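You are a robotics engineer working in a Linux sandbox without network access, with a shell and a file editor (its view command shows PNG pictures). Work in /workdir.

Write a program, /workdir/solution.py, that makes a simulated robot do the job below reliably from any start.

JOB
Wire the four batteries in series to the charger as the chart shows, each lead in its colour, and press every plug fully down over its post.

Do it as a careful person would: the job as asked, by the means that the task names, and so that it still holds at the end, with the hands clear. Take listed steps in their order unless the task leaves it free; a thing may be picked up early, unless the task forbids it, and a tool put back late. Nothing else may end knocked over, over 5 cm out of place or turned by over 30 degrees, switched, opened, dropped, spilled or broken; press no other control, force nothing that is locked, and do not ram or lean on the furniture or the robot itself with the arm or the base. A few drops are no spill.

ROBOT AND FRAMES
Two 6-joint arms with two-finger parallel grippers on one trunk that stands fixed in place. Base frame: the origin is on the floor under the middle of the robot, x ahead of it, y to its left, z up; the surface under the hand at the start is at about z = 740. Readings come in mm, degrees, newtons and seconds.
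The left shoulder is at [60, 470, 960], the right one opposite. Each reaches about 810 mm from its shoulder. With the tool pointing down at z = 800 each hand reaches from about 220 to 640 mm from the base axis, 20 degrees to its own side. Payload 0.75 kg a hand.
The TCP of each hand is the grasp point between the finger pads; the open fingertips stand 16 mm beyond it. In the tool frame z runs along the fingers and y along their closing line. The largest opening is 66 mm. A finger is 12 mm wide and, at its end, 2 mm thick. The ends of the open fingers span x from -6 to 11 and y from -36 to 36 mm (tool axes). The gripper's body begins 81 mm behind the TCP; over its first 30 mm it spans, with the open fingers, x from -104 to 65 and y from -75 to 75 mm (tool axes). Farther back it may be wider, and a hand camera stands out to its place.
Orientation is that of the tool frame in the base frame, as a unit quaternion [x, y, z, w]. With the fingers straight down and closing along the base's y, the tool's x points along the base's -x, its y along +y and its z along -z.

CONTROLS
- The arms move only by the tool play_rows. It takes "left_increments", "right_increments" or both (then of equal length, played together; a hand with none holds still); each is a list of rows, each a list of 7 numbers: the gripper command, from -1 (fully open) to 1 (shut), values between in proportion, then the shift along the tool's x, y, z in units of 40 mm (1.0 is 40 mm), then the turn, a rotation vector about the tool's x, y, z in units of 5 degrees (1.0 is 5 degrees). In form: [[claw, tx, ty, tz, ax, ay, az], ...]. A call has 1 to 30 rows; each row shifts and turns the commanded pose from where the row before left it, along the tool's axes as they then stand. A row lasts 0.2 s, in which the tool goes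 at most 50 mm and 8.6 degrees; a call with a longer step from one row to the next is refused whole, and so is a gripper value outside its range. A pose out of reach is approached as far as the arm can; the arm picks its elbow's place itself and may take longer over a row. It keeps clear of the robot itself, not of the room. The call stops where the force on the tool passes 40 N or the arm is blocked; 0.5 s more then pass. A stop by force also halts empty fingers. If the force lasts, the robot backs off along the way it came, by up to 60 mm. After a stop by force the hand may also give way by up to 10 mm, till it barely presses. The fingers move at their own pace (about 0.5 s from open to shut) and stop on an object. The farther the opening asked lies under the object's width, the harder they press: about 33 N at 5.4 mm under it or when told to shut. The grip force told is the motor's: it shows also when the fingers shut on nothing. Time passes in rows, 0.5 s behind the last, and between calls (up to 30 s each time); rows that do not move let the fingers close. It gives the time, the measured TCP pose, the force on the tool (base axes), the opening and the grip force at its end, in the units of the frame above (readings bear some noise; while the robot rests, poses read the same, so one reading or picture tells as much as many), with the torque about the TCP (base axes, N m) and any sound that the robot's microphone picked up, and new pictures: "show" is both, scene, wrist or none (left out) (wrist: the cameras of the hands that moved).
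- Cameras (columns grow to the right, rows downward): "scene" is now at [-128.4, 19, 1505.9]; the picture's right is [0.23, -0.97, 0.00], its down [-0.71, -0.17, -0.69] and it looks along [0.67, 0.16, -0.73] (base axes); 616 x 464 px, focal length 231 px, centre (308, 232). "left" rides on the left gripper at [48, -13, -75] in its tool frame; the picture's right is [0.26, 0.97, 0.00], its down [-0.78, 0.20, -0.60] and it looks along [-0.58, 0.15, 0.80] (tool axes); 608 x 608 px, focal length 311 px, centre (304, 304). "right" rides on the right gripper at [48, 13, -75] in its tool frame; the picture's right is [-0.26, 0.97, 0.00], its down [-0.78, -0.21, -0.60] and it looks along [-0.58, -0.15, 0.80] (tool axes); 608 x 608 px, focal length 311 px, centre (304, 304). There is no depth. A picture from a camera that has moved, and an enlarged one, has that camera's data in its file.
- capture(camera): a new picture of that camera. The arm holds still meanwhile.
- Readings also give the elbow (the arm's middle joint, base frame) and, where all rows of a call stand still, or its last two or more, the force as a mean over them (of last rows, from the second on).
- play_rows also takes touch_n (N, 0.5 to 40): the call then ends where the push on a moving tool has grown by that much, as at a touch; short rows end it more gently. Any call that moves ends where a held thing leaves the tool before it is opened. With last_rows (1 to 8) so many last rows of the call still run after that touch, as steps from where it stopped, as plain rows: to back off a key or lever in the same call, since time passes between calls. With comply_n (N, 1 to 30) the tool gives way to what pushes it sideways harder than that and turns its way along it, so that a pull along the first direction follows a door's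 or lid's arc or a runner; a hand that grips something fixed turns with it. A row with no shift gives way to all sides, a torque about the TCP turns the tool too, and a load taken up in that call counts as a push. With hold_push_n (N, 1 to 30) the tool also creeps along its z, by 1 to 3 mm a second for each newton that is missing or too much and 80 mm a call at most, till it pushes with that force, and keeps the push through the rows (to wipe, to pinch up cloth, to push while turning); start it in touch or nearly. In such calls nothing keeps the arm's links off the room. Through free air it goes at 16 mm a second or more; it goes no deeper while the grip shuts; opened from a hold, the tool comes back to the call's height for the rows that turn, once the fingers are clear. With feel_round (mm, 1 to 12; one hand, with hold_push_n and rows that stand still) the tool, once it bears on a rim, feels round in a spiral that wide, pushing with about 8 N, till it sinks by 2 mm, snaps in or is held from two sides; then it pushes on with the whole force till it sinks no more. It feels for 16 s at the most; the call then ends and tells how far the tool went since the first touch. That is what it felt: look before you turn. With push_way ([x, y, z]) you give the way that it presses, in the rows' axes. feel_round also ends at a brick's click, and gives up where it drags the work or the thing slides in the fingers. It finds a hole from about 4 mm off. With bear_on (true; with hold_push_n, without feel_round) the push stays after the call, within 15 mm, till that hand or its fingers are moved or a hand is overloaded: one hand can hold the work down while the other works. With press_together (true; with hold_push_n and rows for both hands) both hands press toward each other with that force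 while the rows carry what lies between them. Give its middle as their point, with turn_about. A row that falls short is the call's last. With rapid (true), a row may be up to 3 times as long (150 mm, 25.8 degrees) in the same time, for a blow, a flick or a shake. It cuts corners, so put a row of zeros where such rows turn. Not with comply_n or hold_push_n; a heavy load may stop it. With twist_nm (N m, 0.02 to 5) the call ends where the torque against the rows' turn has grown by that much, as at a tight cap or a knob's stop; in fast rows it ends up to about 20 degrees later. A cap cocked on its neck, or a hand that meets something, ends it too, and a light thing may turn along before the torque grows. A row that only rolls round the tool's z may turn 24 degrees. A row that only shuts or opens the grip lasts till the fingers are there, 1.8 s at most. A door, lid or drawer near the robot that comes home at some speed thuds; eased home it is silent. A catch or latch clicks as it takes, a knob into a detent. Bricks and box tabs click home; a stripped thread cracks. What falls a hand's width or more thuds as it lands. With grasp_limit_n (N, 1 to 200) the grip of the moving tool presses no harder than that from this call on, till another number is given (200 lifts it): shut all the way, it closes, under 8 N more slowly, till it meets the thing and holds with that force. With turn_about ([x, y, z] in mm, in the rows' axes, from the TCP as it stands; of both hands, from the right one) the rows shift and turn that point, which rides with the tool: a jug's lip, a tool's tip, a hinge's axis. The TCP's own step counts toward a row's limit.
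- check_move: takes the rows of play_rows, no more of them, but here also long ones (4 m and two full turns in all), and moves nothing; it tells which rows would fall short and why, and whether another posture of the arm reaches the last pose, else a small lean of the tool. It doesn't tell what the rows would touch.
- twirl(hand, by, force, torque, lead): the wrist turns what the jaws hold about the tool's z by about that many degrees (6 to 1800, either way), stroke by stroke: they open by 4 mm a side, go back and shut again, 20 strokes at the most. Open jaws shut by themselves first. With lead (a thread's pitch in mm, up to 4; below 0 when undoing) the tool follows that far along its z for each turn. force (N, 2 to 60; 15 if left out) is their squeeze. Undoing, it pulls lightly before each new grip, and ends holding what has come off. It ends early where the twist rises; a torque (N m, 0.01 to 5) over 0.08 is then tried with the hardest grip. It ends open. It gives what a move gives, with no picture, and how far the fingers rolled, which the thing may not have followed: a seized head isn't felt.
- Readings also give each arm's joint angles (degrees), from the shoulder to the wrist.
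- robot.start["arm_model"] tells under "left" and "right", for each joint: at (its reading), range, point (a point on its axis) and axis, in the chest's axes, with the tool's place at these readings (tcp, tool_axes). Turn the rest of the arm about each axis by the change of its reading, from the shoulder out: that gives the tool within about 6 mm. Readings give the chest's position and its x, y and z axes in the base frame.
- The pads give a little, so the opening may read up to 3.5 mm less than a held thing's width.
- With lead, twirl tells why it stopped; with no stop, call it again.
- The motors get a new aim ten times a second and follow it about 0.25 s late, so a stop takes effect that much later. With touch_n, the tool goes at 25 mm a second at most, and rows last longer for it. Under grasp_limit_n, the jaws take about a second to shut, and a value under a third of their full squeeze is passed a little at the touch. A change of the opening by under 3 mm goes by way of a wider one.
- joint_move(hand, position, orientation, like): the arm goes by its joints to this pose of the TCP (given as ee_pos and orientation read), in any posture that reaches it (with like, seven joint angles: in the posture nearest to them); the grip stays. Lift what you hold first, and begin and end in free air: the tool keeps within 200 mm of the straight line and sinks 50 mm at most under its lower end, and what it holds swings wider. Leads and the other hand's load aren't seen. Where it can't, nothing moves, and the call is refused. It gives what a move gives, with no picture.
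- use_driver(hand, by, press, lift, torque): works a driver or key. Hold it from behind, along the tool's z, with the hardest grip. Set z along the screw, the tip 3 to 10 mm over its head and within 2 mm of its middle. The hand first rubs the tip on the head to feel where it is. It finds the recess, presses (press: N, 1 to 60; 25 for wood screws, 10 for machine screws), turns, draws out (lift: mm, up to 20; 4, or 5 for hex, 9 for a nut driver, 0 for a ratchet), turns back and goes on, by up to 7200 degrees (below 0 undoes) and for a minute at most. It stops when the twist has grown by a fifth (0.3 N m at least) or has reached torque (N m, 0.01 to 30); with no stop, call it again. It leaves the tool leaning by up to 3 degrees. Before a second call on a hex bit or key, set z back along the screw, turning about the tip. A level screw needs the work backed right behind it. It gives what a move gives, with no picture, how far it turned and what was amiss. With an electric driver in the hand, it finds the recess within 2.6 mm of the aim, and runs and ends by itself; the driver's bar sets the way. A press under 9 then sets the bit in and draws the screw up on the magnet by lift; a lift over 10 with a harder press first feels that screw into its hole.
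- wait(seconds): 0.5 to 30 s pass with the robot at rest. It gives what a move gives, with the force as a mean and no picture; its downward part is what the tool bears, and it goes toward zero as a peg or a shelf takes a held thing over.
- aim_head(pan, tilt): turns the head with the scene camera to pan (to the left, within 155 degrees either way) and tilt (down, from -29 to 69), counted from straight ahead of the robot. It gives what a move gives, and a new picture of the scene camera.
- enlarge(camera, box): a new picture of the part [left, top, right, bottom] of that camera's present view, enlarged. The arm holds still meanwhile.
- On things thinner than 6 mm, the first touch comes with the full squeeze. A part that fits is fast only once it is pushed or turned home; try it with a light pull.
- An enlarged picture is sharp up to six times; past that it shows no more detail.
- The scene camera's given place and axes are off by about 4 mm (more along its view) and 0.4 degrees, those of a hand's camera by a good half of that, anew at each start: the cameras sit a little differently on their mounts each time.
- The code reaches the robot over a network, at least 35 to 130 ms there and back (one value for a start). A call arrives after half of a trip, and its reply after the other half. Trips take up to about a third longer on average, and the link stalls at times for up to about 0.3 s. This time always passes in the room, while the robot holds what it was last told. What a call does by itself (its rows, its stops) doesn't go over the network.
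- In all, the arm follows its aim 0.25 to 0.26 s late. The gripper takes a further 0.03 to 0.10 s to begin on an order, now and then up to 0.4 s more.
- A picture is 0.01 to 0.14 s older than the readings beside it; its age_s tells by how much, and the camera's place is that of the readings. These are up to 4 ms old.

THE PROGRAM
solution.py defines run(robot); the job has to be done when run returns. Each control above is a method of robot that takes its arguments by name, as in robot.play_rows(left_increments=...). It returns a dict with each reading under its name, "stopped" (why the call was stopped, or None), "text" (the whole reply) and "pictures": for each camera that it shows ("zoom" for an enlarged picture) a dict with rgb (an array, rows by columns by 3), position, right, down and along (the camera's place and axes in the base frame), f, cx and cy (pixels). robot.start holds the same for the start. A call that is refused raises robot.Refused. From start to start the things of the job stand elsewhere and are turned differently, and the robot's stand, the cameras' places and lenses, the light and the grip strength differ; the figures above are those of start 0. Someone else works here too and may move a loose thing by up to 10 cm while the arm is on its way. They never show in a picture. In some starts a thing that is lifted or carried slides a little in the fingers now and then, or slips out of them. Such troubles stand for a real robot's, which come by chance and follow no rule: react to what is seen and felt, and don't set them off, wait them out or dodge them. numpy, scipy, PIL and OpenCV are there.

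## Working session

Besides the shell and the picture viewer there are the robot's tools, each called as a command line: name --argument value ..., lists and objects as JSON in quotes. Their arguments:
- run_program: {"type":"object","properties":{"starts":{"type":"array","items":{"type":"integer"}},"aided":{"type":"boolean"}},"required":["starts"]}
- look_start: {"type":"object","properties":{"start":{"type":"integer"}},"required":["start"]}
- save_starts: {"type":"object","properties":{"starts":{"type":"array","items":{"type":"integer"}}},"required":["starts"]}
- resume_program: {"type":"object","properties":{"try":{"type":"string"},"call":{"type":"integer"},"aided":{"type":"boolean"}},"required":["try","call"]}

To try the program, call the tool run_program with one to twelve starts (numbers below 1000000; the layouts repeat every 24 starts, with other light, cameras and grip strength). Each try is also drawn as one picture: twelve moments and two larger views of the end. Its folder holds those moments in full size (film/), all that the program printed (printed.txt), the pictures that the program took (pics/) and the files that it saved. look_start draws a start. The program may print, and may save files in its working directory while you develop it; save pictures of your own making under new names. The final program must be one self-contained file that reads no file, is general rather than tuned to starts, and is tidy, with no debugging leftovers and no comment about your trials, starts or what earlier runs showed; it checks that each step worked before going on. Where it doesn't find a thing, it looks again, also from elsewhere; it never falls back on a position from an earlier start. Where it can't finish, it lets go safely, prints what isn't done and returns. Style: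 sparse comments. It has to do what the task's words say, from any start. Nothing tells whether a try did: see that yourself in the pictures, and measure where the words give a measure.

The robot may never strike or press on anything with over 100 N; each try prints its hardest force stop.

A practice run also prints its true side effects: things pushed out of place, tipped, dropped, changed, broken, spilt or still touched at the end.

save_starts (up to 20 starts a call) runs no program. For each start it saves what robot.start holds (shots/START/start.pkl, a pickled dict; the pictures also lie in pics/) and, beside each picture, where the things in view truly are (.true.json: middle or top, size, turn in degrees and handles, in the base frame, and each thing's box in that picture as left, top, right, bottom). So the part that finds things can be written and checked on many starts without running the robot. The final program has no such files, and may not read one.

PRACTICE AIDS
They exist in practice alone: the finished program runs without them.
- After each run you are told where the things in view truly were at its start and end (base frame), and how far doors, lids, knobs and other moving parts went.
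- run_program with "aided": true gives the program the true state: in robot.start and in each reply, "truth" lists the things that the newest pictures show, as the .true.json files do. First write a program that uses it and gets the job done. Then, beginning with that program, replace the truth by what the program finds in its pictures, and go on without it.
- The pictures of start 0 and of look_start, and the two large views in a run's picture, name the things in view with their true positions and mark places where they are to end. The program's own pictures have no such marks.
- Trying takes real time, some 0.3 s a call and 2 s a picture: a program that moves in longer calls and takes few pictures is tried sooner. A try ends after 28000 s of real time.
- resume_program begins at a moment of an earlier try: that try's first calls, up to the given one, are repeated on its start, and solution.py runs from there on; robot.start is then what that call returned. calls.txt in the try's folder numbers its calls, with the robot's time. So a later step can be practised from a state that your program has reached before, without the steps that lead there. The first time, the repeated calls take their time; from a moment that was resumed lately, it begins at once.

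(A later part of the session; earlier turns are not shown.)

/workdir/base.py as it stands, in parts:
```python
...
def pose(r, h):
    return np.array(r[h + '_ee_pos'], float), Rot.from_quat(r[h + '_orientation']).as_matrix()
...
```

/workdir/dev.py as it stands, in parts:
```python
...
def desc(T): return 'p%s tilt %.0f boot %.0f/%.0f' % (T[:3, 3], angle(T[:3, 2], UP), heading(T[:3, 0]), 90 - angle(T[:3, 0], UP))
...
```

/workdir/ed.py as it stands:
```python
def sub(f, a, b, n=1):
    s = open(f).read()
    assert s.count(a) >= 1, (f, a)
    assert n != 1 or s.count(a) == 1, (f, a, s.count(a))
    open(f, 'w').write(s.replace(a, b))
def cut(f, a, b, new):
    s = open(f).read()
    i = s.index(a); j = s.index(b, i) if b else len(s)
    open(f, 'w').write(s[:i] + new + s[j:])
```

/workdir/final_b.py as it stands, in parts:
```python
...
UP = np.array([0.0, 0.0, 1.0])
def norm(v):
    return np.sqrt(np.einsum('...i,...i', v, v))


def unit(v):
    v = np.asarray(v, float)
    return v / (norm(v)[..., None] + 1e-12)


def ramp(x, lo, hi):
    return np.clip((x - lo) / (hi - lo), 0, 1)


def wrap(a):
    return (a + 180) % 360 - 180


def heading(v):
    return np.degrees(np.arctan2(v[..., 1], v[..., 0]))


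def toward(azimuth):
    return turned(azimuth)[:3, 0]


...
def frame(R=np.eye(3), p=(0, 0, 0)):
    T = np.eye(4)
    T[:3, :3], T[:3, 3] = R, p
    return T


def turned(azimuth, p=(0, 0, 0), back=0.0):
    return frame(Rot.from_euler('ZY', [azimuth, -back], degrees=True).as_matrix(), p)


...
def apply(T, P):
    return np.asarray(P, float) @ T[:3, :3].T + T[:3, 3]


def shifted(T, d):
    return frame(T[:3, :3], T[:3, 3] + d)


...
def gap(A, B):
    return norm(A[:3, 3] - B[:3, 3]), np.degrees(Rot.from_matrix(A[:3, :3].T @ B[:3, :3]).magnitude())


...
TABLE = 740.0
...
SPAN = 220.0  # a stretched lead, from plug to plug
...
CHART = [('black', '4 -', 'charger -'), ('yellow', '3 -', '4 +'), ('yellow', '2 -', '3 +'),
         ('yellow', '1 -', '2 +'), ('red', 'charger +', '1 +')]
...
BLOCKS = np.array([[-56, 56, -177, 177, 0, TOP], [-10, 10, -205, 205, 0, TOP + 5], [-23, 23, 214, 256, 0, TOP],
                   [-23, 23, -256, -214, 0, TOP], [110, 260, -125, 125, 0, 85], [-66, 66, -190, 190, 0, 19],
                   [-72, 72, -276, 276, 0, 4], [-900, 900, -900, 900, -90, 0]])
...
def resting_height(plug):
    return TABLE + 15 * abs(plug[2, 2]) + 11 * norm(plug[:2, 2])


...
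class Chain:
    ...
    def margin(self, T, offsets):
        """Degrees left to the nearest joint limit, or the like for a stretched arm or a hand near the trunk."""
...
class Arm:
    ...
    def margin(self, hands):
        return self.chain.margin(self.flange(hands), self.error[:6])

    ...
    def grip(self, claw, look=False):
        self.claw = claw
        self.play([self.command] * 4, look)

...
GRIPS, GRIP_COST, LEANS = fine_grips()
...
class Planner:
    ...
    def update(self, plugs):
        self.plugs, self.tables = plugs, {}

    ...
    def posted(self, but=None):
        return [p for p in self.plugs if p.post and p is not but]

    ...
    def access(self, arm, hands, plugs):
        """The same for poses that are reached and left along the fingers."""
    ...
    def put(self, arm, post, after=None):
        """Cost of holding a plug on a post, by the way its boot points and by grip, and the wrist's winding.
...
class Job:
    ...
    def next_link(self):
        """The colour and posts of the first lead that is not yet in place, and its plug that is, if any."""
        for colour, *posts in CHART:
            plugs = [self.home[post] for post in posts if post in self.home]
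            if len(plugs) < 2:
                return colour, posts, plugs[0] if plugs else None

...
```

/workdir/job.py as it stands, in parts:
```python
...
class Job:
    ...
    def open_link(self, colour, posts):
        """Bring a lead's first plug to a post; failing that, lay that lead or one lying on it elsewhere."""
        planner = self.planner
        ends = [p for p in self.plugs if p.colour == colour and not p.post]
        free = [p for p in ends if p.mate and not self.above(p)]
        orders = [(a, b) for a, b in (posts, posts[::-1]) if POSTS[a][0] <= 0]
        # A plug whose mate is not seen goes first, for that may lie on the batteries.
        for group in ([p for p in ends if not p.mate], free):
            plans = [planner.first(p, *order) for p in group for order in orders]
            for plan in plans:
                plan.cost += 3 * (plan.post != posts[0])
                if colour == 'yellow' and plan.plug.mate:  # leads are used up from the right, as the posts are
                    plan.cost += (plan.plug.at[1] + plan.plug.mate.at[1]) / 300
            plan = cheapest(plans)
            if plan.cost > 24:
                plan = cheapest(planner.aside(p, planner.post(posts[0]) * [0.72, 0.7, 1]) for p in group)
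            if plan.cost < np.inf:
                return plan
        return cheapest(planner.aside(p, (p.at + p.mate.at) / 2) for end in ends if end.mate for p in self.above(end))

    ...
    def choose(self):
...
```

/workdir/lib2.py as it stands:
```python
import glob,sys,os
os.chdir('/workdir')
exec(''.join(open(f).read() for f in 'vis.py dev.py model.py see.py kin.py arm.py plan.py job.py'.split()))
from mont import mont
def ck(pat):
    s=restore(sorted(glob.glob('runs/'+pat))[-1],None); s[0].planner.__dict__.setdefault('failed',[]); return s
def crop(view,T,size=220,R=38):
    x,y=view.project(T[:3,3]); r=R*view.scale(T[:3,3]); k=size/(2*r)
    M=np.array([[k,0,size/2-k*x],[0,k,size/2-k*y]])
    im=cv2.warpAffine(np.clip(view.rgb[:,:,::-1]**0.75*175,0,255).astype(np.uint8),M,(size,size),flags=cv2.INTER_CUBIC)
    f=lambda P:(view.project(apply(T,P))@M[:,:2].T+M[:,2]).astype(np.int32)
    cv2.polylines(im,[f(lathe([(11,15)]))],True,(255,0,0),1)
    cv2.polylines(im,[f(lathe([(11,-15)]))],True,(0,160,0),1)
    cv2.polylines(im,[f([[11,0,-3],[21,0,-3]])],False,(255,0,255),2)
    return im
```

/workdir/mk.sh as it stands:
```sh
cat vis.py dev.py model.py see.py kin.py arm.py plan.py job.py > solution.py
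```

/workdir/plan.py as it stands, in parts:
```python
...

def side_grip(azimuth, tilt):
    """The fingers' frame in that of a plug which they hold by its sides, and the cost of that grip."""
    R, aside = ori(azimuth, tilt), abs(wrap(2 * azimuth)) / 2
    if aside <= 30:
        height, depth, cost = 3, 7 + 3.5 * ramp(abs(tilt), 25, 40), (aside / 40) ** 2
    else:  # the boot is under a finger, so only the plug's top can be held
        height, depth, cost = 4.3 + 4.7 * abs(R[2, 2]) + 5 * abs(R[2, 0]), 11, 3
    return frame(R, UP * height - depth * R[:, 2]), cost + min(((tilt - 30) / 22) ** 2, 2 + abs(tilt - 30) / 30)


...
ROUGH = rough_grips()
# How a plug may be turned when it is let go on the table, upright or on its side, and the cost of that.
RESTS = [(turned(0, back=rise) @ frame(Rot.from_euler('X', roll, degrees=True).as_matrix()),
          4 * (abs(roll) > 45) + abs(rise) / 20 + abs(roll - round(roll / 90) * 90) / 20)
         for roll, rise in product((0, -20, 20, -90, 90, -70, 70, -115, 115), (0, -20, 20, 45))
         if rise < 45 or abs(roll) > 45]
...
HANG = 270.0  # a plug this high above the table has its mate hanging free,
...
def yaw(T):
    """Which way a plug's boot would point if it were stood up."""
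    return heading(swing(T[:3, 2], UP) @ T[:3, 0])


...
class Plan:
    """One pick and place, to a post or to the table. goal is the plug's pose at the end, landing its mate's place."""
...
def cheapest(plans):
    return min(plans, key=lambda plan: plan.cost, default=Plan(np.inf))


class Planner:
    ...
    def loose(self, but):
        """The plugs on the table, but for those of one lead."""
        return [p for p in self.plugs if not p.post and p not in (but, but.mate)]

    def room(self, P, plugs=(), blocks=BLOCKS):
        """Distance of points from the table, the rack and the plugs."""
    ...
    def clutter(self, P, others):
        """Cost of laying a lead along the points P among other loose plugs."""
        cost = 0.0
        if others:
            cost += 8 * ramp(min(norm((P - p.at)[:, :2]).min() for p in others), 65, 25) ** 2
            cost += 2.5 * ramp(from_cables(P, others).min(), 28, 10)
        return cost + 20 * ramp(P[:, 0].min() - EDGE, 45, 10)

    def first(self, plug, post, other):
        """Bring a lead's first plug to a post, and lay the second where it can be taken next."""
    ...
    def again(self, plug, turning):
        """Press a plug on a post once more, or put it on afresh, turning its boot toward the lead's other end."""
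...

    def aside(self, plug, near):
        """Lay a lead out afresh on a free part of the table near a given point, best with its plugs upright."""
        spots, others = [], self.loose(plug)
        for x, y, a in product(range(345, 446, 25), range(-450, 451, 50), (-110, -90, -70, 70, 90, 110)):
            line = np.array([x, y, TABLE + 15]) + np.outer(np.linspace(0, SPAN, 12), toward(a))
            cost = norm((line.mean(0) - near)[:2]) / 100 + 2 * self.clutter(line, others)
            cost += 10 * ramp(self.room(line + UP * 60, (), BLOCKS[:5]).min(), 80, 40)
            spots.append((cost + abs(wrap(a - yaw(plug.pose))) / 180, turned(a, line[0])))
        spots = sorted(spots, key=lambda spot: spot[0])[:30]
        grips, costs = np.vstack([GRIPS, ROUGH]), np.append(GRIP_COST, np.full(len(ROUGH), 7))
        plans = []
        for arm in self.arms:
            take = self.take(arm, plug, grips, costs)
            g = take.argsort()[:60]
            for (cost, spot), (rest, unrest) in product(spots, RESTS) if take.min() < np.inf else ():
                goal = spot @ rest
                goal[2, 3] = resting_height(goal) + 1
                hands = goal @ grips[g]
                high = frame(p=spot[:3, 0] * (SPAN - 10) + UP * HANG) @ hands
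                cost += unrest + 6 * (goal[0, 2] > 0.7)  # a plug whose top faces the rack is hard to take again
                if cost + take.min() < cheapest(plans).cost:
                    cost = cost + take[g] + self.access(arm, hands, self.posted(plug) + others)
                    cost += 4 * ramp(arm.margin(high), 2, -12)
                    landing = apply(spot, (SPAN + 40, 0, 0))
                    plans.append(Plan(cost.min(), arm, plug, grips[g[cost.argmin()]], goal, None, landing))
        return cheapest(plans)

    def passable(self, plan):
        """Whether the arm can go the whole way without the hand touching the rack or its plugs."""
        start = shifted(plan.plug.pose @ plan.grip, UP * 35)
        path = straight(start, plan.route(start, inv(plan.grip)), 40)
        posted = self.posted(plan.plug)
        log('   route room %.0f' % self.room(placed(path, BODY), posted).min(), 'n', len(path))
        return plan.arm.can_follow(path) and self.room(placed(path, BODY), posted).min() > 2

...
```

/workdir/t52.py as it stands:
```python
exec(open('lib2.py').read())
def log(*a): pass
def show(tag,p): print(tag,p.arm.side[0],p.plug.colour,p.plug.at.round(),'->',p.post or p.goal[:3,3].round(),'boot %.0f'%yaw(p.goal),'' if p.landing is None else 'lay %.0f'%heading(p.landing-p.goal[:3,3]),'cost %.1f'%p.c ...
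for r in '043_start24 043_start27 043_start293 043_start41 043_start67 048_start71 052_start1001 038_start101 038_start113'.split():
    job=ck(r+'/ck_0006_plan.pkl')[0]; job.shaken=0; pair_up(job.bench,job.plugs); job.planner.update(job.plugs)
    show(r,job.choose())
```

```bash
cd /workdir; cat > t54.py <<'EOF'
exec(open('lib2.py').read())
def log(*a): pass
import time
job=ck('053_start1008/ck_0243_plan.pkl')[0]; pl=job.planner; pl.update(job.plugs)
post='1 -'
puts={arm:GRIP_COST+pl.put(arm,post)[0].min(0) for arm in job.arms}
A=range(-180,180,20)
print('boot      ',' '.join('%4d'%a for a in A))
for roll in (90,-90):
  for x in (345,395,445,520):
    for y in (-200,0,200,350,450):
        row=[]
        for a in A:
            T=turned(a,(x,y,751))@frame(Rot.from_euler('X',roll,degrees=True).as_matrix())
            c=min((puts[arm]+pl.access(arm,T@GRIPS,pl.posted())).min() for arm in job.arms)
            row.append('%4.0f'%c if c<99 else '   .')
        print('%3d %3d %4d'%(roll,x,y),' '.join(row))
EOF
time python3 t54.py
```

```text
boot       -180 -160 -140 -120 -100  -80  -60  -40  -20    0   20   40   60   80  100  120  140  160
 90 345 -200    5    5    5   12    .    .    .    .    6    5    5    5    7   10    .    .    7    5
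 90 345    0    4    7    7   11    .    .   10    8    8    6    5    7    .    .    .    .    6    4
 90 345  200    4    6   12    .    .    .   10    4    4    4    4    6    .    .   12    4    4    4
 90 345  350    4    4    8   11    .    .   10    4    4    4    4    4    4    4    4    4    4    4
 90 345  450    4    4    4   10    .    .   10    4    4    4    4    4    4    4    4    4    4    4
 90 395 -200    5    5    5    5    5    6   10   10    6    5    5    8    .    .    .    .    .    9
 90 395    0    4    6    8    5    4    4    6    8    7    5    9    .    .    .    .    .    .    8
 90 395  200    4    4    9   10    4    4    4    4    4    4    8    .    .    .    .    8    4    4
 90 395  350    4    4    5    9    9    5    4    4    4    4    4    9    9    4    4    4    4    4
 90 395  450    4    4    4    7   14    9    4    4    4    4    4    4    4    4    4    4    4    4
 90 445 -200    .   10    5    5    5    9   15   10    6    9    .    .    .    .    .    .    .    .
 90 445    0    .   11    8    5    4    4    6    9    .    .    .    .    .    .    .    .    .    .
 90 445  200    5    4    8   12    4    4    4    4    9    .    .    .    .    .    .    .    .    .
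 90 445  350    4    4    4    9   12    5    4    4    4    4    9    .    6    4    4    4    4    4
 90 445  450    4    4    4    6   11    9    4    4    4    4    4    4    4    4    4    4    4    4
 90 520 -200    .    .    .    .    .    .    .    .    .    .    .    .    .    .    .    .    .    .
 90 520    0    .    .    .    .    .    .    .    .    .    .    .    .    .    .    .    .    .    .
 90 520  200    .    .    .    .    .    .    .    .    .    .    .    .    .    .    .    .    .    .
 90 520  350    4    4    4    8   12    4    4    7    5    .    .    8    8    7    6    6    4    4
 90 520  450    4    4    4    4   11    9    4    4    4    4    4    5    6    6    6    6    5    4
-90 345 -200    5    5    5    7   10    .    .    7    5    5    5    5   12    .    .    .    .    6
-90 345    0    6    5    7    .    .    .    .    6    4    4    7    7   11    .    .   10    8    8
-90 345  200    4    4    6    .    .   12    4    4    4    4    6   12    .    .    .   10    4    4
-90 345  350    4    4    4    4    4    4    4    4    4    4    4    8   11    .    .   10    4    4
-90 345  450    4    4    4    4    4    4    4    4    4    4    4    4   10    .    .   10    4    4
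-90 395 -200    5    5    8    .    .    .    .    .    9    5    5    5    5    5    6   10   10    6
-90 395    0    5    9    .    .    .    .    .    .    8    4    6    8    5    4    4    6    8    7
-90 395  200    4    8    .    .    .    .    8    4    4    4    4    9   10    4    4    4    4    4
-90 395  350    4    4    9    9    4    4    4    4    4    4    4    5    9    9    5    4    4    4
-90 395  450    4    4    4    4    4    4    4    4    4    4    4    4    7   14    9    4    4    4
-90 445 -200    9    .    .    .    .    .    .    .    .    .   10    5    5    5    9   15   10    6
-90 445    0    .    .    .    .    .    .    .    .    .    .   11    8    5    4    4    6    9    .
-90 445  200    .    .    .    .    .    .    .    .    .    5    4    8   12    4    4    4    4    9
-90 445  350    4    9    .    6    4    4    4    4    4    4    4    4    9   12    5    4    4    4
-90 445  450    4    4    4    4    4    4    4    4    4    4    4    4    6   11    9    4    4    4
-90 520 -200    .    .    .    .    .    .    .    .    .    .    .    .    .    .    .    .    .    .
-90 520    0    .    .    .    .    .    .    .    .    .    .    .    .    .    .    .    .    .    .
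-90 520  200    .    .    .    .    .    .    .    .    .    .    .    .    .    .    .    .    .    .
-90 520  350    .    .    8    8    7    6    6    4    4    4    4    4    8   12    4    4    7    5
-90 520  450    4    4    5    6    6    6    6    5    4    4    4    4    4   11    9    4    4    4
real	0m4.193s
user	0m4.110s
sys	0m0.270s
```

View /workdir/runs/053_start1008/film.png

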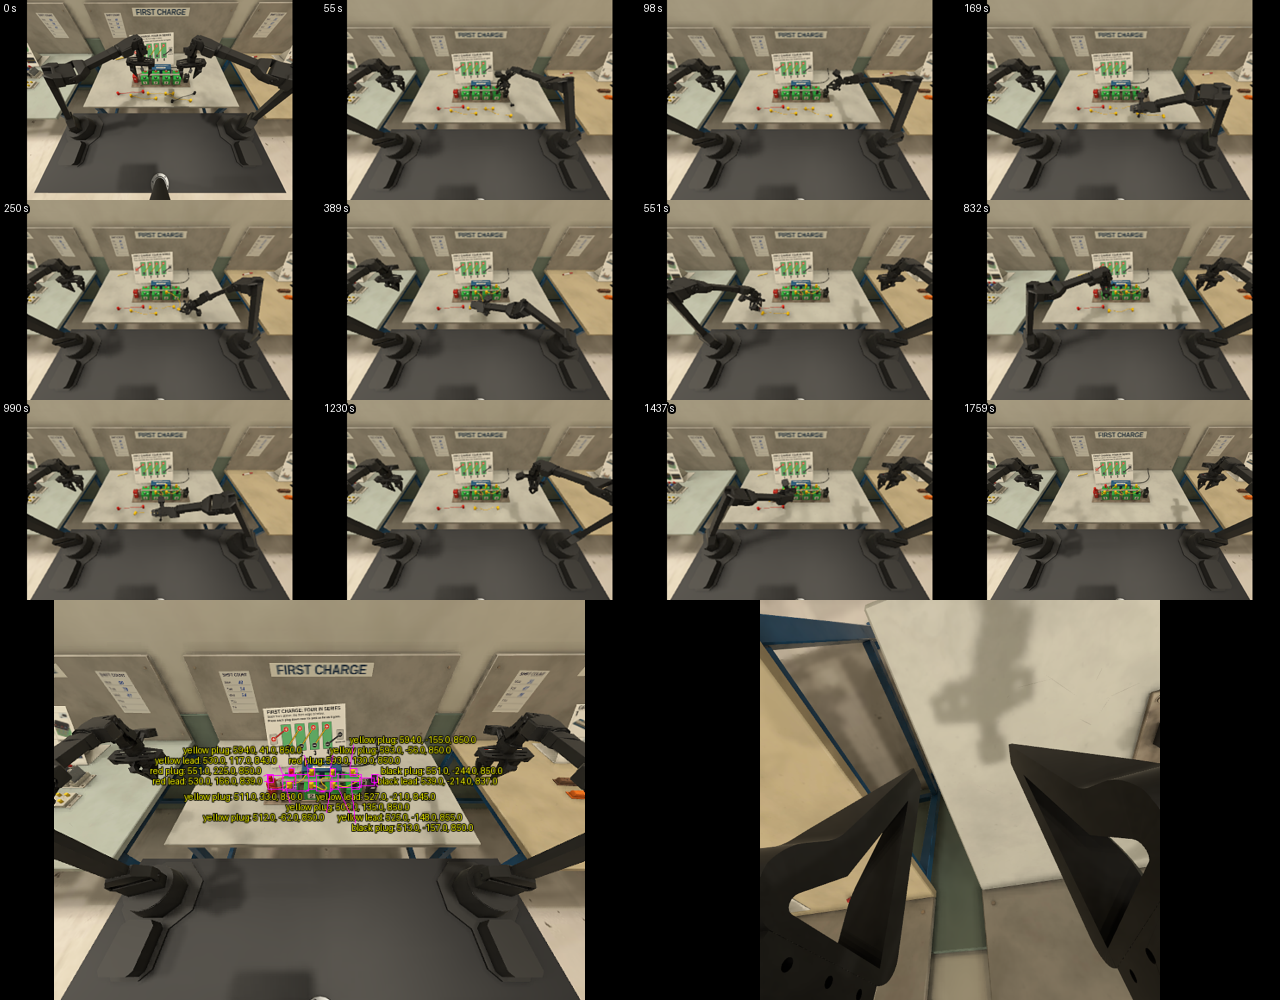

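```bash
cd /workdir; cp plan.py plan_v8.py; cp job.py job_v8.py; cat ed.py; grep -n "RESTS\|stood" plan.py job.py; grep -n "^def turned" -A4 vis.py; grep -n "^def gap" -A5 vis.py; cat dev.py | head -70
```

```text
def sub(f, a, b, n=1):
    s = open(f).read()
    assert s.count(a) >= 1, (f, a)
    assert n != 1 or s.count(a) == 1, (f, a, s.count(a))
    open(f, 'w').write(s.replace(a, b))
def cut(f, a, b, new):
    s = open(f).read()
    i = s.index(a); j = s.index(b, i) if b else len(s)
    open(f, 'w').write(s[:i] + new + s[j:])
plan.py:15:    """The grips with which a plug can go onto a post, their costs, and how it leans with each when stood up."""
plan.py:36:RESTS = [(turned(0, back=rise) @ frame(Rot.from_euler('X', roll, degrees=True).as_matrix()),
plan.py:57:    """Which way a plug's boot would point if it were stood up."""
plan.py:149:        self.failed, self.stood = [], 0
plan.py:356:                there = outlook + self.clutter(upright[None, :3, 3], others) + (astray / 25) ** 2 + 3 * self.stood
plan.py:393:            for (cost, spot), (rest, unrest) in product(spots, RESTS) if take.min() < np.inf else ():
job.py:432:            self.planner.stood += 1
48:def turned(azimuth, p=(0, 0, 0), back=0.0):
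49-    return frame(Rot.from_euler('ZY', [azimuth, -back], degrees=True).as_matrix(), p)
50-
51-
52-def ori(azimuth=0.0, tilt=0.0):
78:def gap(A, B):
79-    return norm(A[:3, 3] - B[:3, 3]), np.degrees(Rot.from_matrix(A[:3, :3].T @ B[:3, :3]).magnitude())
80-
81-
82-def lathe(profile, n=36):
83-    around = np.arange(n) * 2 * np.pi / n

DEBUG = 1
MOST_TROUBLES = 7
TROUBLES = []
def note(e):
    import traceback
    TROUBLES.append(e); log('RETRY', e if isinstance(e, Retry) else 'BUG ' + traceback.format_exc())
RESUME = None
import time, pickle, io, gzip
np.set_printoptions(precision=1, suppress=True, linewidth=220)
LOG = open('log.txt', 'w')
CALLS = [0]
def log(*a):
    print('%4d' % CALLS[0], *a, file=LOG, flush=True)
def desc(T): return 'p%s tilt %.0f boot %.0f/%.0f' % (T[:3, 3], angle(T[:3, 2], UP), heading(T[:3, 0]), 90 - angle(T[:3, 0], UP))
class Counting:
    def __init__(self, robot): self.r = robot; self.start = robot.start; self.Refused = robot.Refused
    def __getattr__(self, name):
        def call(**k):
            out = getattr(self.r, name)(**k); CALLS[0] += 1
            return out
        return call
_view_init = View.__init__
def _init(self, pic): _view_init(self, pic); self._pic = pic
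def _get(self): return {k: v for k, v in self.__dict__.items() if k not in ('rgb', 'map')}
def _set(self, s): _view_init(self, s['_pic']); self.__dict__.update(s)
View.__init__, View.__getstate__, View.__setstate__ = _init, _get, _set
def checkpoint(tag, *state):
    class P(pickle.Pickler):
        def persistent_id(self, o):
            if isinstance(o, Counting): return 'robot'
            if isinstance(o, type) and globals().get(o.__name__) is o and o.__module__ == View.__module__: return o.__name__
            if o is state[0].planner.tables: return 'tables'
    with open('ck_%04d_%s.pkl' % (CALLS[0], tag), 'wb') as f: P(f).dump((CALLS[0], state))
def restore(path, robot):
    class U(pickle.Unpickler):
        def persistent_load(self, name): return robot if name == 'robot' else {} if name == 'tables' else globals()[name]
    CALLS[0], state = U(open(path, 'rb')).load()
    d = state[0].planner.__dict__; d.pop('blame', None); d.setdefault('failed', [])
    for p in state[0].plugs + list(state[0].home.values()): p.__dict__.setdefault('presses', 1)
    return state
```

```bash
cd /workdir; cat > e1.py <<'EOF'
from ed import *
cut('plan.py', "# How a plug may be turned when it is let go on the table", "         for roll, rise in product((0, -20", '''# How a plug may be turned when it is let go on the table, the side that it falls to if any, and the cost of that.
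RESTS = [(turned(0, back=rise) @ rolled(roll), np.sign(roll), (abs(rise) + abs(roll - round(roll / 90) * 90)) / 20)
''')
sub('plan.py', '''def side_grip(azimuth, tilt):''', '''def rolled(roll):
    return frame(Rot.from_euler('X', roll, degrees=True).as_matrix())


def side_grip(azimuth, tilt):''')
sub('plan.py', "self.failed, self.stood = [], 0", "self.failed, self.detours = [], []")
sub('plan.py', '''                there = outlook + self.clutter(upright[None, :3, 3], others) + (astray / 25) ** 2 + 3 * self.stood
''', '''                there = outlook + self.clutter(upright[None, :3, 3], others) + (astray / 25) ** 2
                there += 3 * len(self.detours)
''')
cut('plan.py', "    def aside(self, plug, near):", "    def passable(", '''    def fallen(self, plug, spot, side):
        """Cost of taking a lead to its post by the easier end, were it laid from spot with its plugs on one side."""
        posted = self.posted(plug)
        post = next(post for colour, *posts in CHART for post in posts
                    if colour == plug.colour and all(p.post != post for p in posted))
        ends = shifted(spot, UP * -4) @ rolled(90 * side) @ np.array([turned(0), turned(180, (SPAN - 8, 0, 0))])
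        hands = np.vstack([end @ turned(0, back=astray) @ GRIPS for astray in (-12, 12) for end in ends])
        costs = [GRIP_COST + self.put(arm, post)[0].min(0) + self.access(arm, hands, posted).reshape(2, 2, -1)
                 for arm in self.arms]
        return np.minimum(np.min(costs, (0, 2, 3)), 16).mean()

    def aside(self, plug, near):
        """Lay a lead out afresh on a free part of the table near a given point, where it can be taken again."""
        spots, goals, others = [], [], self.loose(plug)
        for x, y, a in product(range(345, 446, 25), range(-450, 451, 50), (-110, -90, -70, 70, 90, 110)):
            line = np.array([x, y, TABLE + 15]) + np.outer(np.linspace(0, SPAN, 12), toward(a))
            cost = norm((line.mean(0) - near)[:2]) / 100 + 2 * self.clutter(line, others)
            cost += 10 * ramp(self.room(line + UP * 60, (), BLOCKS[:5]).min(), 80, 40)
            spots.append((cost + abs(wrap(a - yaw(plug.pose))) / 180, turned(a, line[0])))
        for cost, spot in sorted(spots, key=lambda spot: spot[0])[:60]:
            later = {side: self.fallen(plug, spot, side) for side in (-1, 1)}
            later[0] = sum(later.values()) / 4  # an upright plug may yet be pulled over by its mate
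            for rest, side, unrest in RESTS:
                goal = spot @ rest
                goal[2, 3] = resting_height(goal) + 1
                tried = sum(np.less(gap(plan.goal, goal), (60, 45)).all() for plan in self.detours)
                goals.append((cost + unrest + later[side] + 3 * tried, goal, apply(spot, (SPAN + 40, 0, 0))))
        grips, costs = np.vstack([GRIPS, ROUGH]), np.append(GRIP_COST, np.full(len(ROUGH), 7))
        plans = []
        for arm in self.arms:
            take = self.take(arm, plug, grips, costs)
            g = take.argsort()[:60]
            for cost, goal, landing in sorted(goals, key=lambda goal: goal[0]):
                if cost + take.min() < cheapest(plans).cost:
                    hands = goal @ grips[g]
                    high = frame(p=unit(landing - goal[:3, 3]) * (SPAN - 10) + UP * HANG) @ hands
                    cost = cost + take[g] + self.access(arm, hands, self.posted(plug) + others)
                    cost += 4 * ramp(arm.margin(high), 2, -12)
                    plans.append(Plan(cost.min(), arm, plug, grips[g[cost.argmin()]], goal, None, landing))
        return cheapest(plans)

''')
sub('job.py', "self.planner.stood += 1", "self.planner.detours.append(plan)")
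sub('job.py', "if plan.cost > 24:", "if plan.cost > 24 + 2 * len(planner.detours):")
sub('dev.py', "d.setdefault('failed', [])", "d.setdefault('failed', []); d.setdefault('detours', [])")
EOF
python3 e1.py
cat > t55.py <<'EOF'
exec(open('lib2.py').read())
def log(*a): pass
import time
def show(tag,p): print(tag,p.arm.side[0],p.plug.colour,desc(p.plug.pose),'top %.0f'%heading(p.plug.pose[:3,2]),'->',p.post or desc(p.goal)+' top %.0f'%heading(p.goal[:3,2]),'' if p.landing is None else 'lay %.0f'%heading(p.landing-p.goal[:3,3]),'cost %.1f'%p.cost,'az %.0f tilt %.0f' % (heading(-p.grip[:3, 0]), np.degrees(np.arcsin(-p.grip[2, 0]))),p.caught,end=' ',flush=True)
for pat in sys.argv[1:]:
  for r in sorted(glob.glob('runs/'+pat)):
    r=r[5:]; job=ck(r)[0]; job.planner.update(job.plugs); t=time.time()
    try: show(r[9:-9],job.choose())
    except Retry as e: print(r,e,end='')
    print('%.1fs'%(time.time()-t))
EOF
python3 t55.py '053_start1008/ck_0071_plan.pkl' '053_start1008/ck_02[4-9]*_plan.pkl' '053_start1008/ck_0[34]*_plan.pkl' '053_start1011/ck_0006_plan.pkl' '053_start1011/ck_02[6-9]*_plan.pkl' '053_start1011/ck_03*_plan.pkl' | sed 's/  */ /g'
```

```text
1008/ck_0071 r yellow p[393.5 -51.3 755.5] tilt 3 boot -108/-0 top 172 -> p[ 395. -200. 756.] tilt 0 boot -90/0 top 0 lay -90 cost 6.8 az 80 tilt 30 True 4.8s
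1008/ck_0243 l yellow p[410.4 85.7 751. ] tilt 90 boot -87/-3 top 3 -> p[345. 300. 752.] tilt 90 boot -90/0 top 0 lay -90 cost 13.9 az -90 tilt 90 False 6.5s
1008/ck_0253 l yellow p[409.7 87.6 751. ] tilt 90 boot -90/-0 top 0 -> p[345. 300. 757.3] tilt 115 boot -90/0 top 0 lay -90 cost 14.6 az 90 tilt -75 False 6.7s
1008/ck_0270 r yellow p[346.2 100.5 751. ] tilt 90 boot 91/-1 top -179 -> p[ 395. -150. 752.] tilt 90 boot 90/0 top 180 lay 90 cost 12.2 az 140 tilt 0 False 6.3s
1008/ck_0287 r yellow p[350.5 -18.6 751. ] tilt 90 boot 95/-5 top -175 -> p[ 395. -150. 752.] tilt 90 boot 90/0 top 180 lay 90 cost 12.3 az 150 tilt 0 False 6.4s
1008/ck_0303 r yellow p[326.1 36.7 751. ] tilt 90 boot 85/5 top 175 -> p[ 395. -200. 752.] tilt 90 boot 90/0 top 180 lay 90 cost 12.7 az 160 tilt 0 False 6.5s
1008/ck_0320 r yellow p[ 403.5 -163.2 751. ] tilt 90 boot 83/33 top -7 -> p[395. 50. 752.] tilt 90 boot -90/0 top -180 lay -90 cost 13.7 az -20 tilt 0 False 6.4s
1008/ck_0332 r yellow p[ 403.7 -162.7 751. ] tilt 90 boot 80/30 top -10 -> p[395. 50. 752.] tilt 90 boot -90/0 top -180 lay -90 cost 13.8 az -20 tilt 0 False 6.3s
1008/ck_0349 r yellow p[346.2 -0.8 751. ] tilt 90 boot 97/23 top -173 -> p[ 395. -200. 752.] tilt 90 boot 90/0 top 180 lay 90 cost 12.9 az -20 tilt 0 False 6.4s
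1008/ck_0366 r yellow p[ 386.8 -113.3 751. ] tilt 90 boot 84/26 top -6 -> p[395. 50. 752.] tilt 90 boot -90/0 top -180 lay -90 cost 13.3 az -30 tilt 0 False 6.4s
1008/ck_0383 r yellow p[345.3 3.2 751. ] tilt 90 boot 97/23 top -173 -> p[ 395. -200. 752.] tilt 90 boot 90/0 top 180 lay 90 cost 12.9 az -20 tilt 0 False 5.4s
1008/ck_0400 r yellow p[ 389.7 -111.3 751. ] tilt 90 boot 84/34 top -6 -> p[395. 50. 752.] tilt 90 boot -90/0 top -180 lay -90 cost 13.2 az -30 tilt 0 False 5.7s
1008/ck_0417 r yellow p[346. 1.1 751. ] tilt 90 boot 98/18 top -172 -> p[ 395. -200. 752.] tilt 90 boot 90/0 top 180 lay 90 cost 12.8 az 160 tilt 0 False 5.7s
1008/ck_0434 r yellow p[ 407.4 -159. 751. ] tilt 90 boot 80/30 top -10 -> p[395. 0. 752.] tilt 90 boot -90/0 top -180 lay -90 cost 14.5 az -10 tilt 0 False 6.0s
1008/ck_0451 r yellow p[346.1 6.8 751. ] tilt 90 boot 99/9 top -171 -> p[ 395. -150. 752.] tilt 90 boot 90/0 top 180 lay 90 cost 12.2 az -40 tilt 0 False 5.5s
1008/ck_0468 l yellow p[405.5 45.9 751. ] tilt 90 boot -85/35 top 5 -> p[345. 300. 752.] tilt 90 boot -90/0 top 0 lay -90 cost 14.0 az 180 tilt 0 False 5.2s
1008/ck_0486 r yellow p[345.8 2.2 751. ] tilt 90 boot 96/4 top -174 -> p[ 395. -150. 752.] tilt 90 boot 90/0 top 180 lay 90 cost 12.3 az 150 tilt 0 False 5.1s
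1011/ck_0006 r yellow p[397.6 -20.2 755.4] tilt 2 boot -87/0 top 176 -> p[ 445. -250. 756.] tilt 0 boot -90/0 top 0 lay -90 cost 15.7 az 70 tilt 30 True 6.0s
1011/ck_0263 r yellow p[ 498.3 -458.2 751. ] tilt 90 boot 96/-6 top -174 -> p[ 395. -100. 752.] tilt 90 boot 90/0 top 180 lay 90 cost 12.0 az -50 tilt 0 False 5.7s
1011/ck_0282 l yellow p[358.3 166.2 751. ] tilt 90 boot -109/-19 top 161 -> 1 - lay 135 cost 22.6 az -70 tilt 65 False 3.0s
1011/ck_0301 l yellow p[368.8 213.2 751. ] tilt 90 boot -79/19 top 11 -> p[345. 350. 752.] tilt 90 boot -90/0 top 0 lay -90 cost 12.3 az -170 tilt 0 False 6.3s
1011/ck_0318 l yellow p[345.9 -0.3 751. ] tilt 90 boot 93/17 top -177 -> p[ 395. -100. 752.] tilt 90 boot 90/0 top 180 lay 90 cost 12.2 az 40 tilt 0 False 5.6s
1011/ck_0335 l yellow p[373.6 207.4 751. ] tilt 90 boot -71/21 top 19 -> p[345. 350. 752.] tilt 90 boot -90/0 top 0 lay -90 cost 12.3 az -160 tilt 0 False 7.1s
1011/ck_0353 l yellow p[344.1 -4.6 751. ] tilt 90 boot 89/11 top 179 -> p[ 395. -100. 752.] tilt 90 boot 90/0 top 180 lay 90 cost 12.2 az 40 tilt 0 False 5.4s
1011/ck_0370 l yellow p[369.3 200.7 751. ] tilt 90 boot -77/27 top 13 -> p[345. 350. 752.] tilt 90 boot -90/0 top 0 lay -90 cost 12.4 az -160 tilt 0 False 6.8s
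1011/ck_0388 l yellow p[347. 0.4 751. ] tilt 90 boot 93/17 top -177 -> p[ 395. -100. 752.] tilt 90 boot 90/0 top 180 lay 90 cost 12.2 az 40 tilt 0 False 5.5s
```

```bash
cd /workdir; cat > e2.py <<'EOF'
from ed import *
sub('plan.py', '''        posted = self.posted(plug)
        post = next(post for colour, *posts in CHART for post in posts
                    if colour == plug.colour and all(p.post != post for p in posted))
''', '''        plugs = self.posted(plug) + self.loose(plug)
        post = next(post for colour, *posts in CHART for post in posts
                    if colour == plug.colour and all(p.post != post for p in plugs))
''')
sub('plan.py', "self.access(arm, hands, posted).reshape(2, 2, -1)", "self.access(arm, hands, plugs).reshape(2, 2, -1)")
EOF
python3 e2.py; grep -n "class Plug" -A45 see.py
cat > t56.py <<'EOF'
exec(open('t55.py').read().split('for pat')[0])
for pat in sys.argv[1:]:
  for r in sorted(glob.glob('runs/'+pat)):
    r=r[5:]; job=ck(r)[0]; job.planner.update(job.plugs); t=time.time()
    job.__dict__.setdefault('shaken',0)
    p=job.choose(); show(r[4:-9],p); print()
    if p.post or p.caught: continue
    g=p.goal; side=np.sign(np.round(g[2,1],2)) or 1
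    T=turned(yaw(g) if abs(g[2,1])<0.5 else heading(g[:3,0]),(*g[:2,3],751))@rolled(90*side)
    p.plug.pose=T; p.plug.mate.pose=T@turned(180,(212,0,0))
    colour,posts,_=job.next_link()
    for q in (p.plug,p.plug.mate):
        f=job.planner.first(q,*posts); show('      then',f); print(f.cost<99 and job.planner.passable(f))
EOF
python3 t56.py '053_start1008/ck_02[4-7]*_plan.pkl' '053_start1008/ck_03[2-6]*_plan.pkl'  '053_start1011/ck_0263_plan.pkl' '053_start1011/ck_03[01]*_plan.pkl' | sed 's/  */ /g'
```

```text
164:class Plug:
165-    def __init__(self, colour, pose, post=None):
166-        self.colour, self.pose, self.post = colour, pose, post
167-        self.firm = False  # seen to be fully down on its post
168-        self.presses = 0
169-        self.mate = None  # the plug at the cable's other end
170-        self.link = 0.0  # how plainly that cable is seen
171-        self.lead = None  # a token that it has shared with its mate so far
172-        self.way = self.cable = None  # the cable in the picture and on the table
173-        self.sights = []  # views of the plug, each with where its middle is in it
174-
175-    @property
176-    def at(self):
177-        return self.pose[:3, 3]
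178-
179-    @property
180-    def anchor(self):
181-        """Where the other end of its lead is, if that is on a post."""
182-        return self.mate.at if self.mate and self.mate.post else None
183-
184-    @property
185-    def stubborn(self):
186-        """Whether pressing it again has not helped, as when a cable lies under its foot."""
187-        return not self.firm and self.presses > 0 and self.presses % 2 == 0
188-
189-    def balls(self):
190-        """Spheres (x, y, z, radius) that fill the plug and its boot."""
191-        spheres = ((0, 0, 4, 15), (0, 0, -4, 15), (19, 0, -3, 4), (29, 0, -3, 3))
192-        return [np.append(apply(self.pose, s[:3]), s[3]) for s in spheres]
193-
194-
195-def standing_proud(view, plug):
196-    """How far above its seat a plug on a post stands, or None if the post is bare."""
197-    core = view.mask(apply(plug.pose, lathe([(4, -12), (4, 8)]))) > 0
198-    if view.map[plug.colour][core].mean() < 0.55 and view.map['grey'][core].mean() > 0.25:
199-        return None
200-    reach = int(np.clip(4 * view.scale(plug.at), 4, 14))
201-    (seen,), _ = fit([view], plug_parts(plug.colour), [plug.pose], (4, 2), (reach, reach // 2, 3, 2, 2), joined=True)
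202-    ray = unit(plug.at - view.eye)
203-    across = UP - 0.94 * ray[2] * ray
204-    log('   proud', plug.post, '%.1f' % (across @ (seen[:3, 3] - plug.at) / across[2]), seen[:3, 3] - plug.at, _[0], 'core %.2f' % view.map[plug.colour][core].mean())
205-    return across @ (seen[:3, 3] - plug.at) / across[2]
206-
207-
208-def on_post(view, plug):
209-    """The pose of a plug that was put on a post, from close by, or None if it is not there."""
start1008/ck_0243 l yellow p[410.4 85.7 751. ] tilt 90 boot -87/-3 top 3 -> p[345. 300. 752.] tilt 90 boot -90/0 top 0 lay -90 cost 14.9 az -90 tilt 90 False 
 then l yellow p[345. 300. 751.] tilt 90 boot -90/0 top 0 -> 1 - lay -125 cost 9.7 az 90 tilt 50 False True
 then l yellow p[345. 88. 751.] tilt 90 boot 90/-0 top 0 -> 1 - lay -135 cost inf az -0 tilt -50 False False
start1008/ck_0253 r yellow p[ 416.8 -125.9 751. ] tilt 90 boot 89/21 top -1 -> p[395. 50. 757.3] tilt 115 boot -90/0 top -180 lay -90 cost 15.4 az -105 tilt -75 False 
 then l yellow p[395. 50. 751.] tilt 90 boot -90/0 top -180 -> 1 - lay 85 cost 13.7 az -90 tilt 50 False True
 then l yellow p[ 395. -162. 751.] tilt 90 boot 90/0 top -180 -> 1 - lay -135 cost inf az -0 tilt -50 False False
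start1008/ck_0270 r yellow p[346.2 100.5 751. ] tilt 90 boot 91/-1 top -179 -> p[ 395. -150. 752.] tilt 90 boot 90/0 top 180 lay 90 cost 12.2 az 140 tilt 0 False 
 then l yellow p[ 395. -150. 751.] tilt 90 boot 90/0 top 180 -> 1 - lay -135 cost inf az -0 tilt -50 False False
 then l yellow p[395. 62. 751.] tilt 90 boot -90/-0 top 180 -> 1 - lay 85 cost 13.7 az -90 tilt 50 False True
start1008/ck_0320 r yellow p[ 403.5 -163.2 751. ] tilt 90 boot 83/33 top -7 -> p[395. 50. 752.] tilt 90 boot -90/0 top -180 lay -90 cost 13.7 az -20 tilt 0 False 
 then l yellow p[395. 50. 751.] tilt 90 boot -90/0 top -180 -> 1 - lay 85 cost 13.7 az -90 tilt 50 False True
 then l yellow p[ 395. -162. 751.] tilt 90 boot 90/0 top -180 -> 1 - lay -135 cost inf az -0 tilt -50 False False
start1008/ck_0332 r yellow p[ 403.7 -162.7 751. ] tilt 90 boot 80/30 top -10 -> p[395. 50. 752.] tilt 90 boot -90/0 top -180 lay -90 cost 13.8 az -20 tilt 0 False 
 then l yellow p[395. 50. 751.] tilt 90 boot -90/0 top -180 -> 1 - lay 85 cost 13.7 az -90 tilt 50 False True
 then l yellow p[ 395. -162. 751.] tilt 90 boot 90/0 top -180 -> 1 - lay -135 cost inf az -0 tilt -50 False False
start1008/ck_0349 r yellow p[346.2 -0.8 751. ] tilt 90 boot 97/23 top -173 -> p[ 395. -200. 752.] tilt 90 boot 90/0 top 180 lay 90 cost 12.9 az -20 tilt 0 False 
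 then l yellow p[ 395. -200. 751.] tilt 90 boot 90/0 top 180 -> 1 - lay -135 cost inf az -0 tilt -50 False False
 then l yellow p[395. 12. 751.] tilt 90 boot -90/-0 top 180 -> 1 - lay 85 cost 13.7 az -90 tilt 50 False True
start1008/ck_0366 r yellow p[ 386.8 -113.3 751. ] tilt 90 boot 84/26 top -6 -> p[395. 50. 752.] tilt 90 boot -90/0 top -180 lay -90 cost 13.3 az -30 tilt 0 False 
 then l yellow p[395. 50. 751.] tilt 90 boot -90/0 top -180 -> 1 - lay 85 cost 13.7 az -90 tilt 50 False True
 then l yellow p[ 395. -162. 751.] tilt 90 boot 90/0 top -180 -> 1 - lay -135 cost inf az -0 tilt -50 False False
start1011/ck_0263 r yellow p[ 498.3 -458.2 751. ] tilt 90 boot 96/-6 top -174 -> p[ 395. -100. 752.] tilt 90 boot 90/0 top 180 lay 90 cost 12.0 az -50 tilt 0 False 
 then l yellow p[ 395. -100. 751.] tilt 90 boot 90/0 top 180 -> 1 - lay -125 cost 15.8 az 100 tilt 55 False True
 then l yellow p[395. 112. 751.] tilt 90 boot -90/-0 top 180 -> 1 - lay 135 cost 13.6 az -90 tilt 50 False True
start1011/ck_0301 l yellow p[368.8 213.2 751. ] tilt 90 boot -79/19 top 11 -> p[420. 400. 752.] tilt 90 boot -110/0 top -20 lay -110 cost 12.9 az -170 tilt 0 False 
 then l yellow p[420. 400. 751.] tilt 90 boot -110/0 top -20 -> 1 - lay -125 cost 8.6 az 90 tilt 50 False True
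 then l yellow p[347.5 200.8 751. ] tilt 90 boot 70/-0 top -20 -> 1 - lay -135 cost inf az -0 tilt -50 False False
start1011/ck_0318 l yellow p[345.9 -0.3 751. ] tilt 90 boot 93/17 top -177 -> p[ 395. -100. 752.] tilt 90 boot 90/0 top 180 lay 90 cost 12.2 az 40 tilt 0 False 
 then l yellow p[ 395. -100. 751.] tilt 90 boot 90/0 top 180 -> 1 - lay -125 cost 15.8 az 100 tilt 55 False True
 then l yellow p[395. 112. 751.] tilt 90 boot -90/-0 top 180 -> 1 - lay 135 cost 13.6 az -90 tilt 50 False True
```

```bash
cd /workdir; python3 t52.py; python3 fin.py; cp solution.py final_c.py; sh mk.sh; wc -l solution.py; df -h /workdir | tail -1
```

```text
043_start24 r black [316. -99. 755.] -> 4 - boot -80 lay -125 cost 4.8 False
043_start27 r yellow [401. -28. 755.] -> [ 445. -250.  756.] boot -70 lay -70 cost 15.6 True
043_start293 r black [ 326. -379.  756.] -> [ 395. -400.  756.] boot 90 lay 90 cost 3.1 True
043_start41 l yellow [347. 264. 755.] -> [395. 400. 756.] boot -90 lay -90 cost 6.5 True
043_start67 l red [324.  91. 755.] -> [445. 250. 756.] boot 110 lay 110 cost 6.8 True
048_start71 r yellow [ 380. -160.  755.] -> [ 420. -200.  756.] boot -90 lay -90 cost 5.9 True
052_start1001 l yellow [359. 261. 755.] -> [420. 400. 756.] boot -90 lay -90 cost 6.6 True
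038_start101 r black [ 333. -369.  755.] -> [ 420. -400.  756.] boot 90 lay 90 cost 3.0 True
038_start113 l yellow [360. 258. 755.] -> [420. 400. 756.] boot -90 lay -90 cost 6.7 True
unused ['_', '__init__'] attrs []
undefined []
1884 lines; long: []
1953 solution.py
/dev/vda        252G   16G   66G  19% /
```

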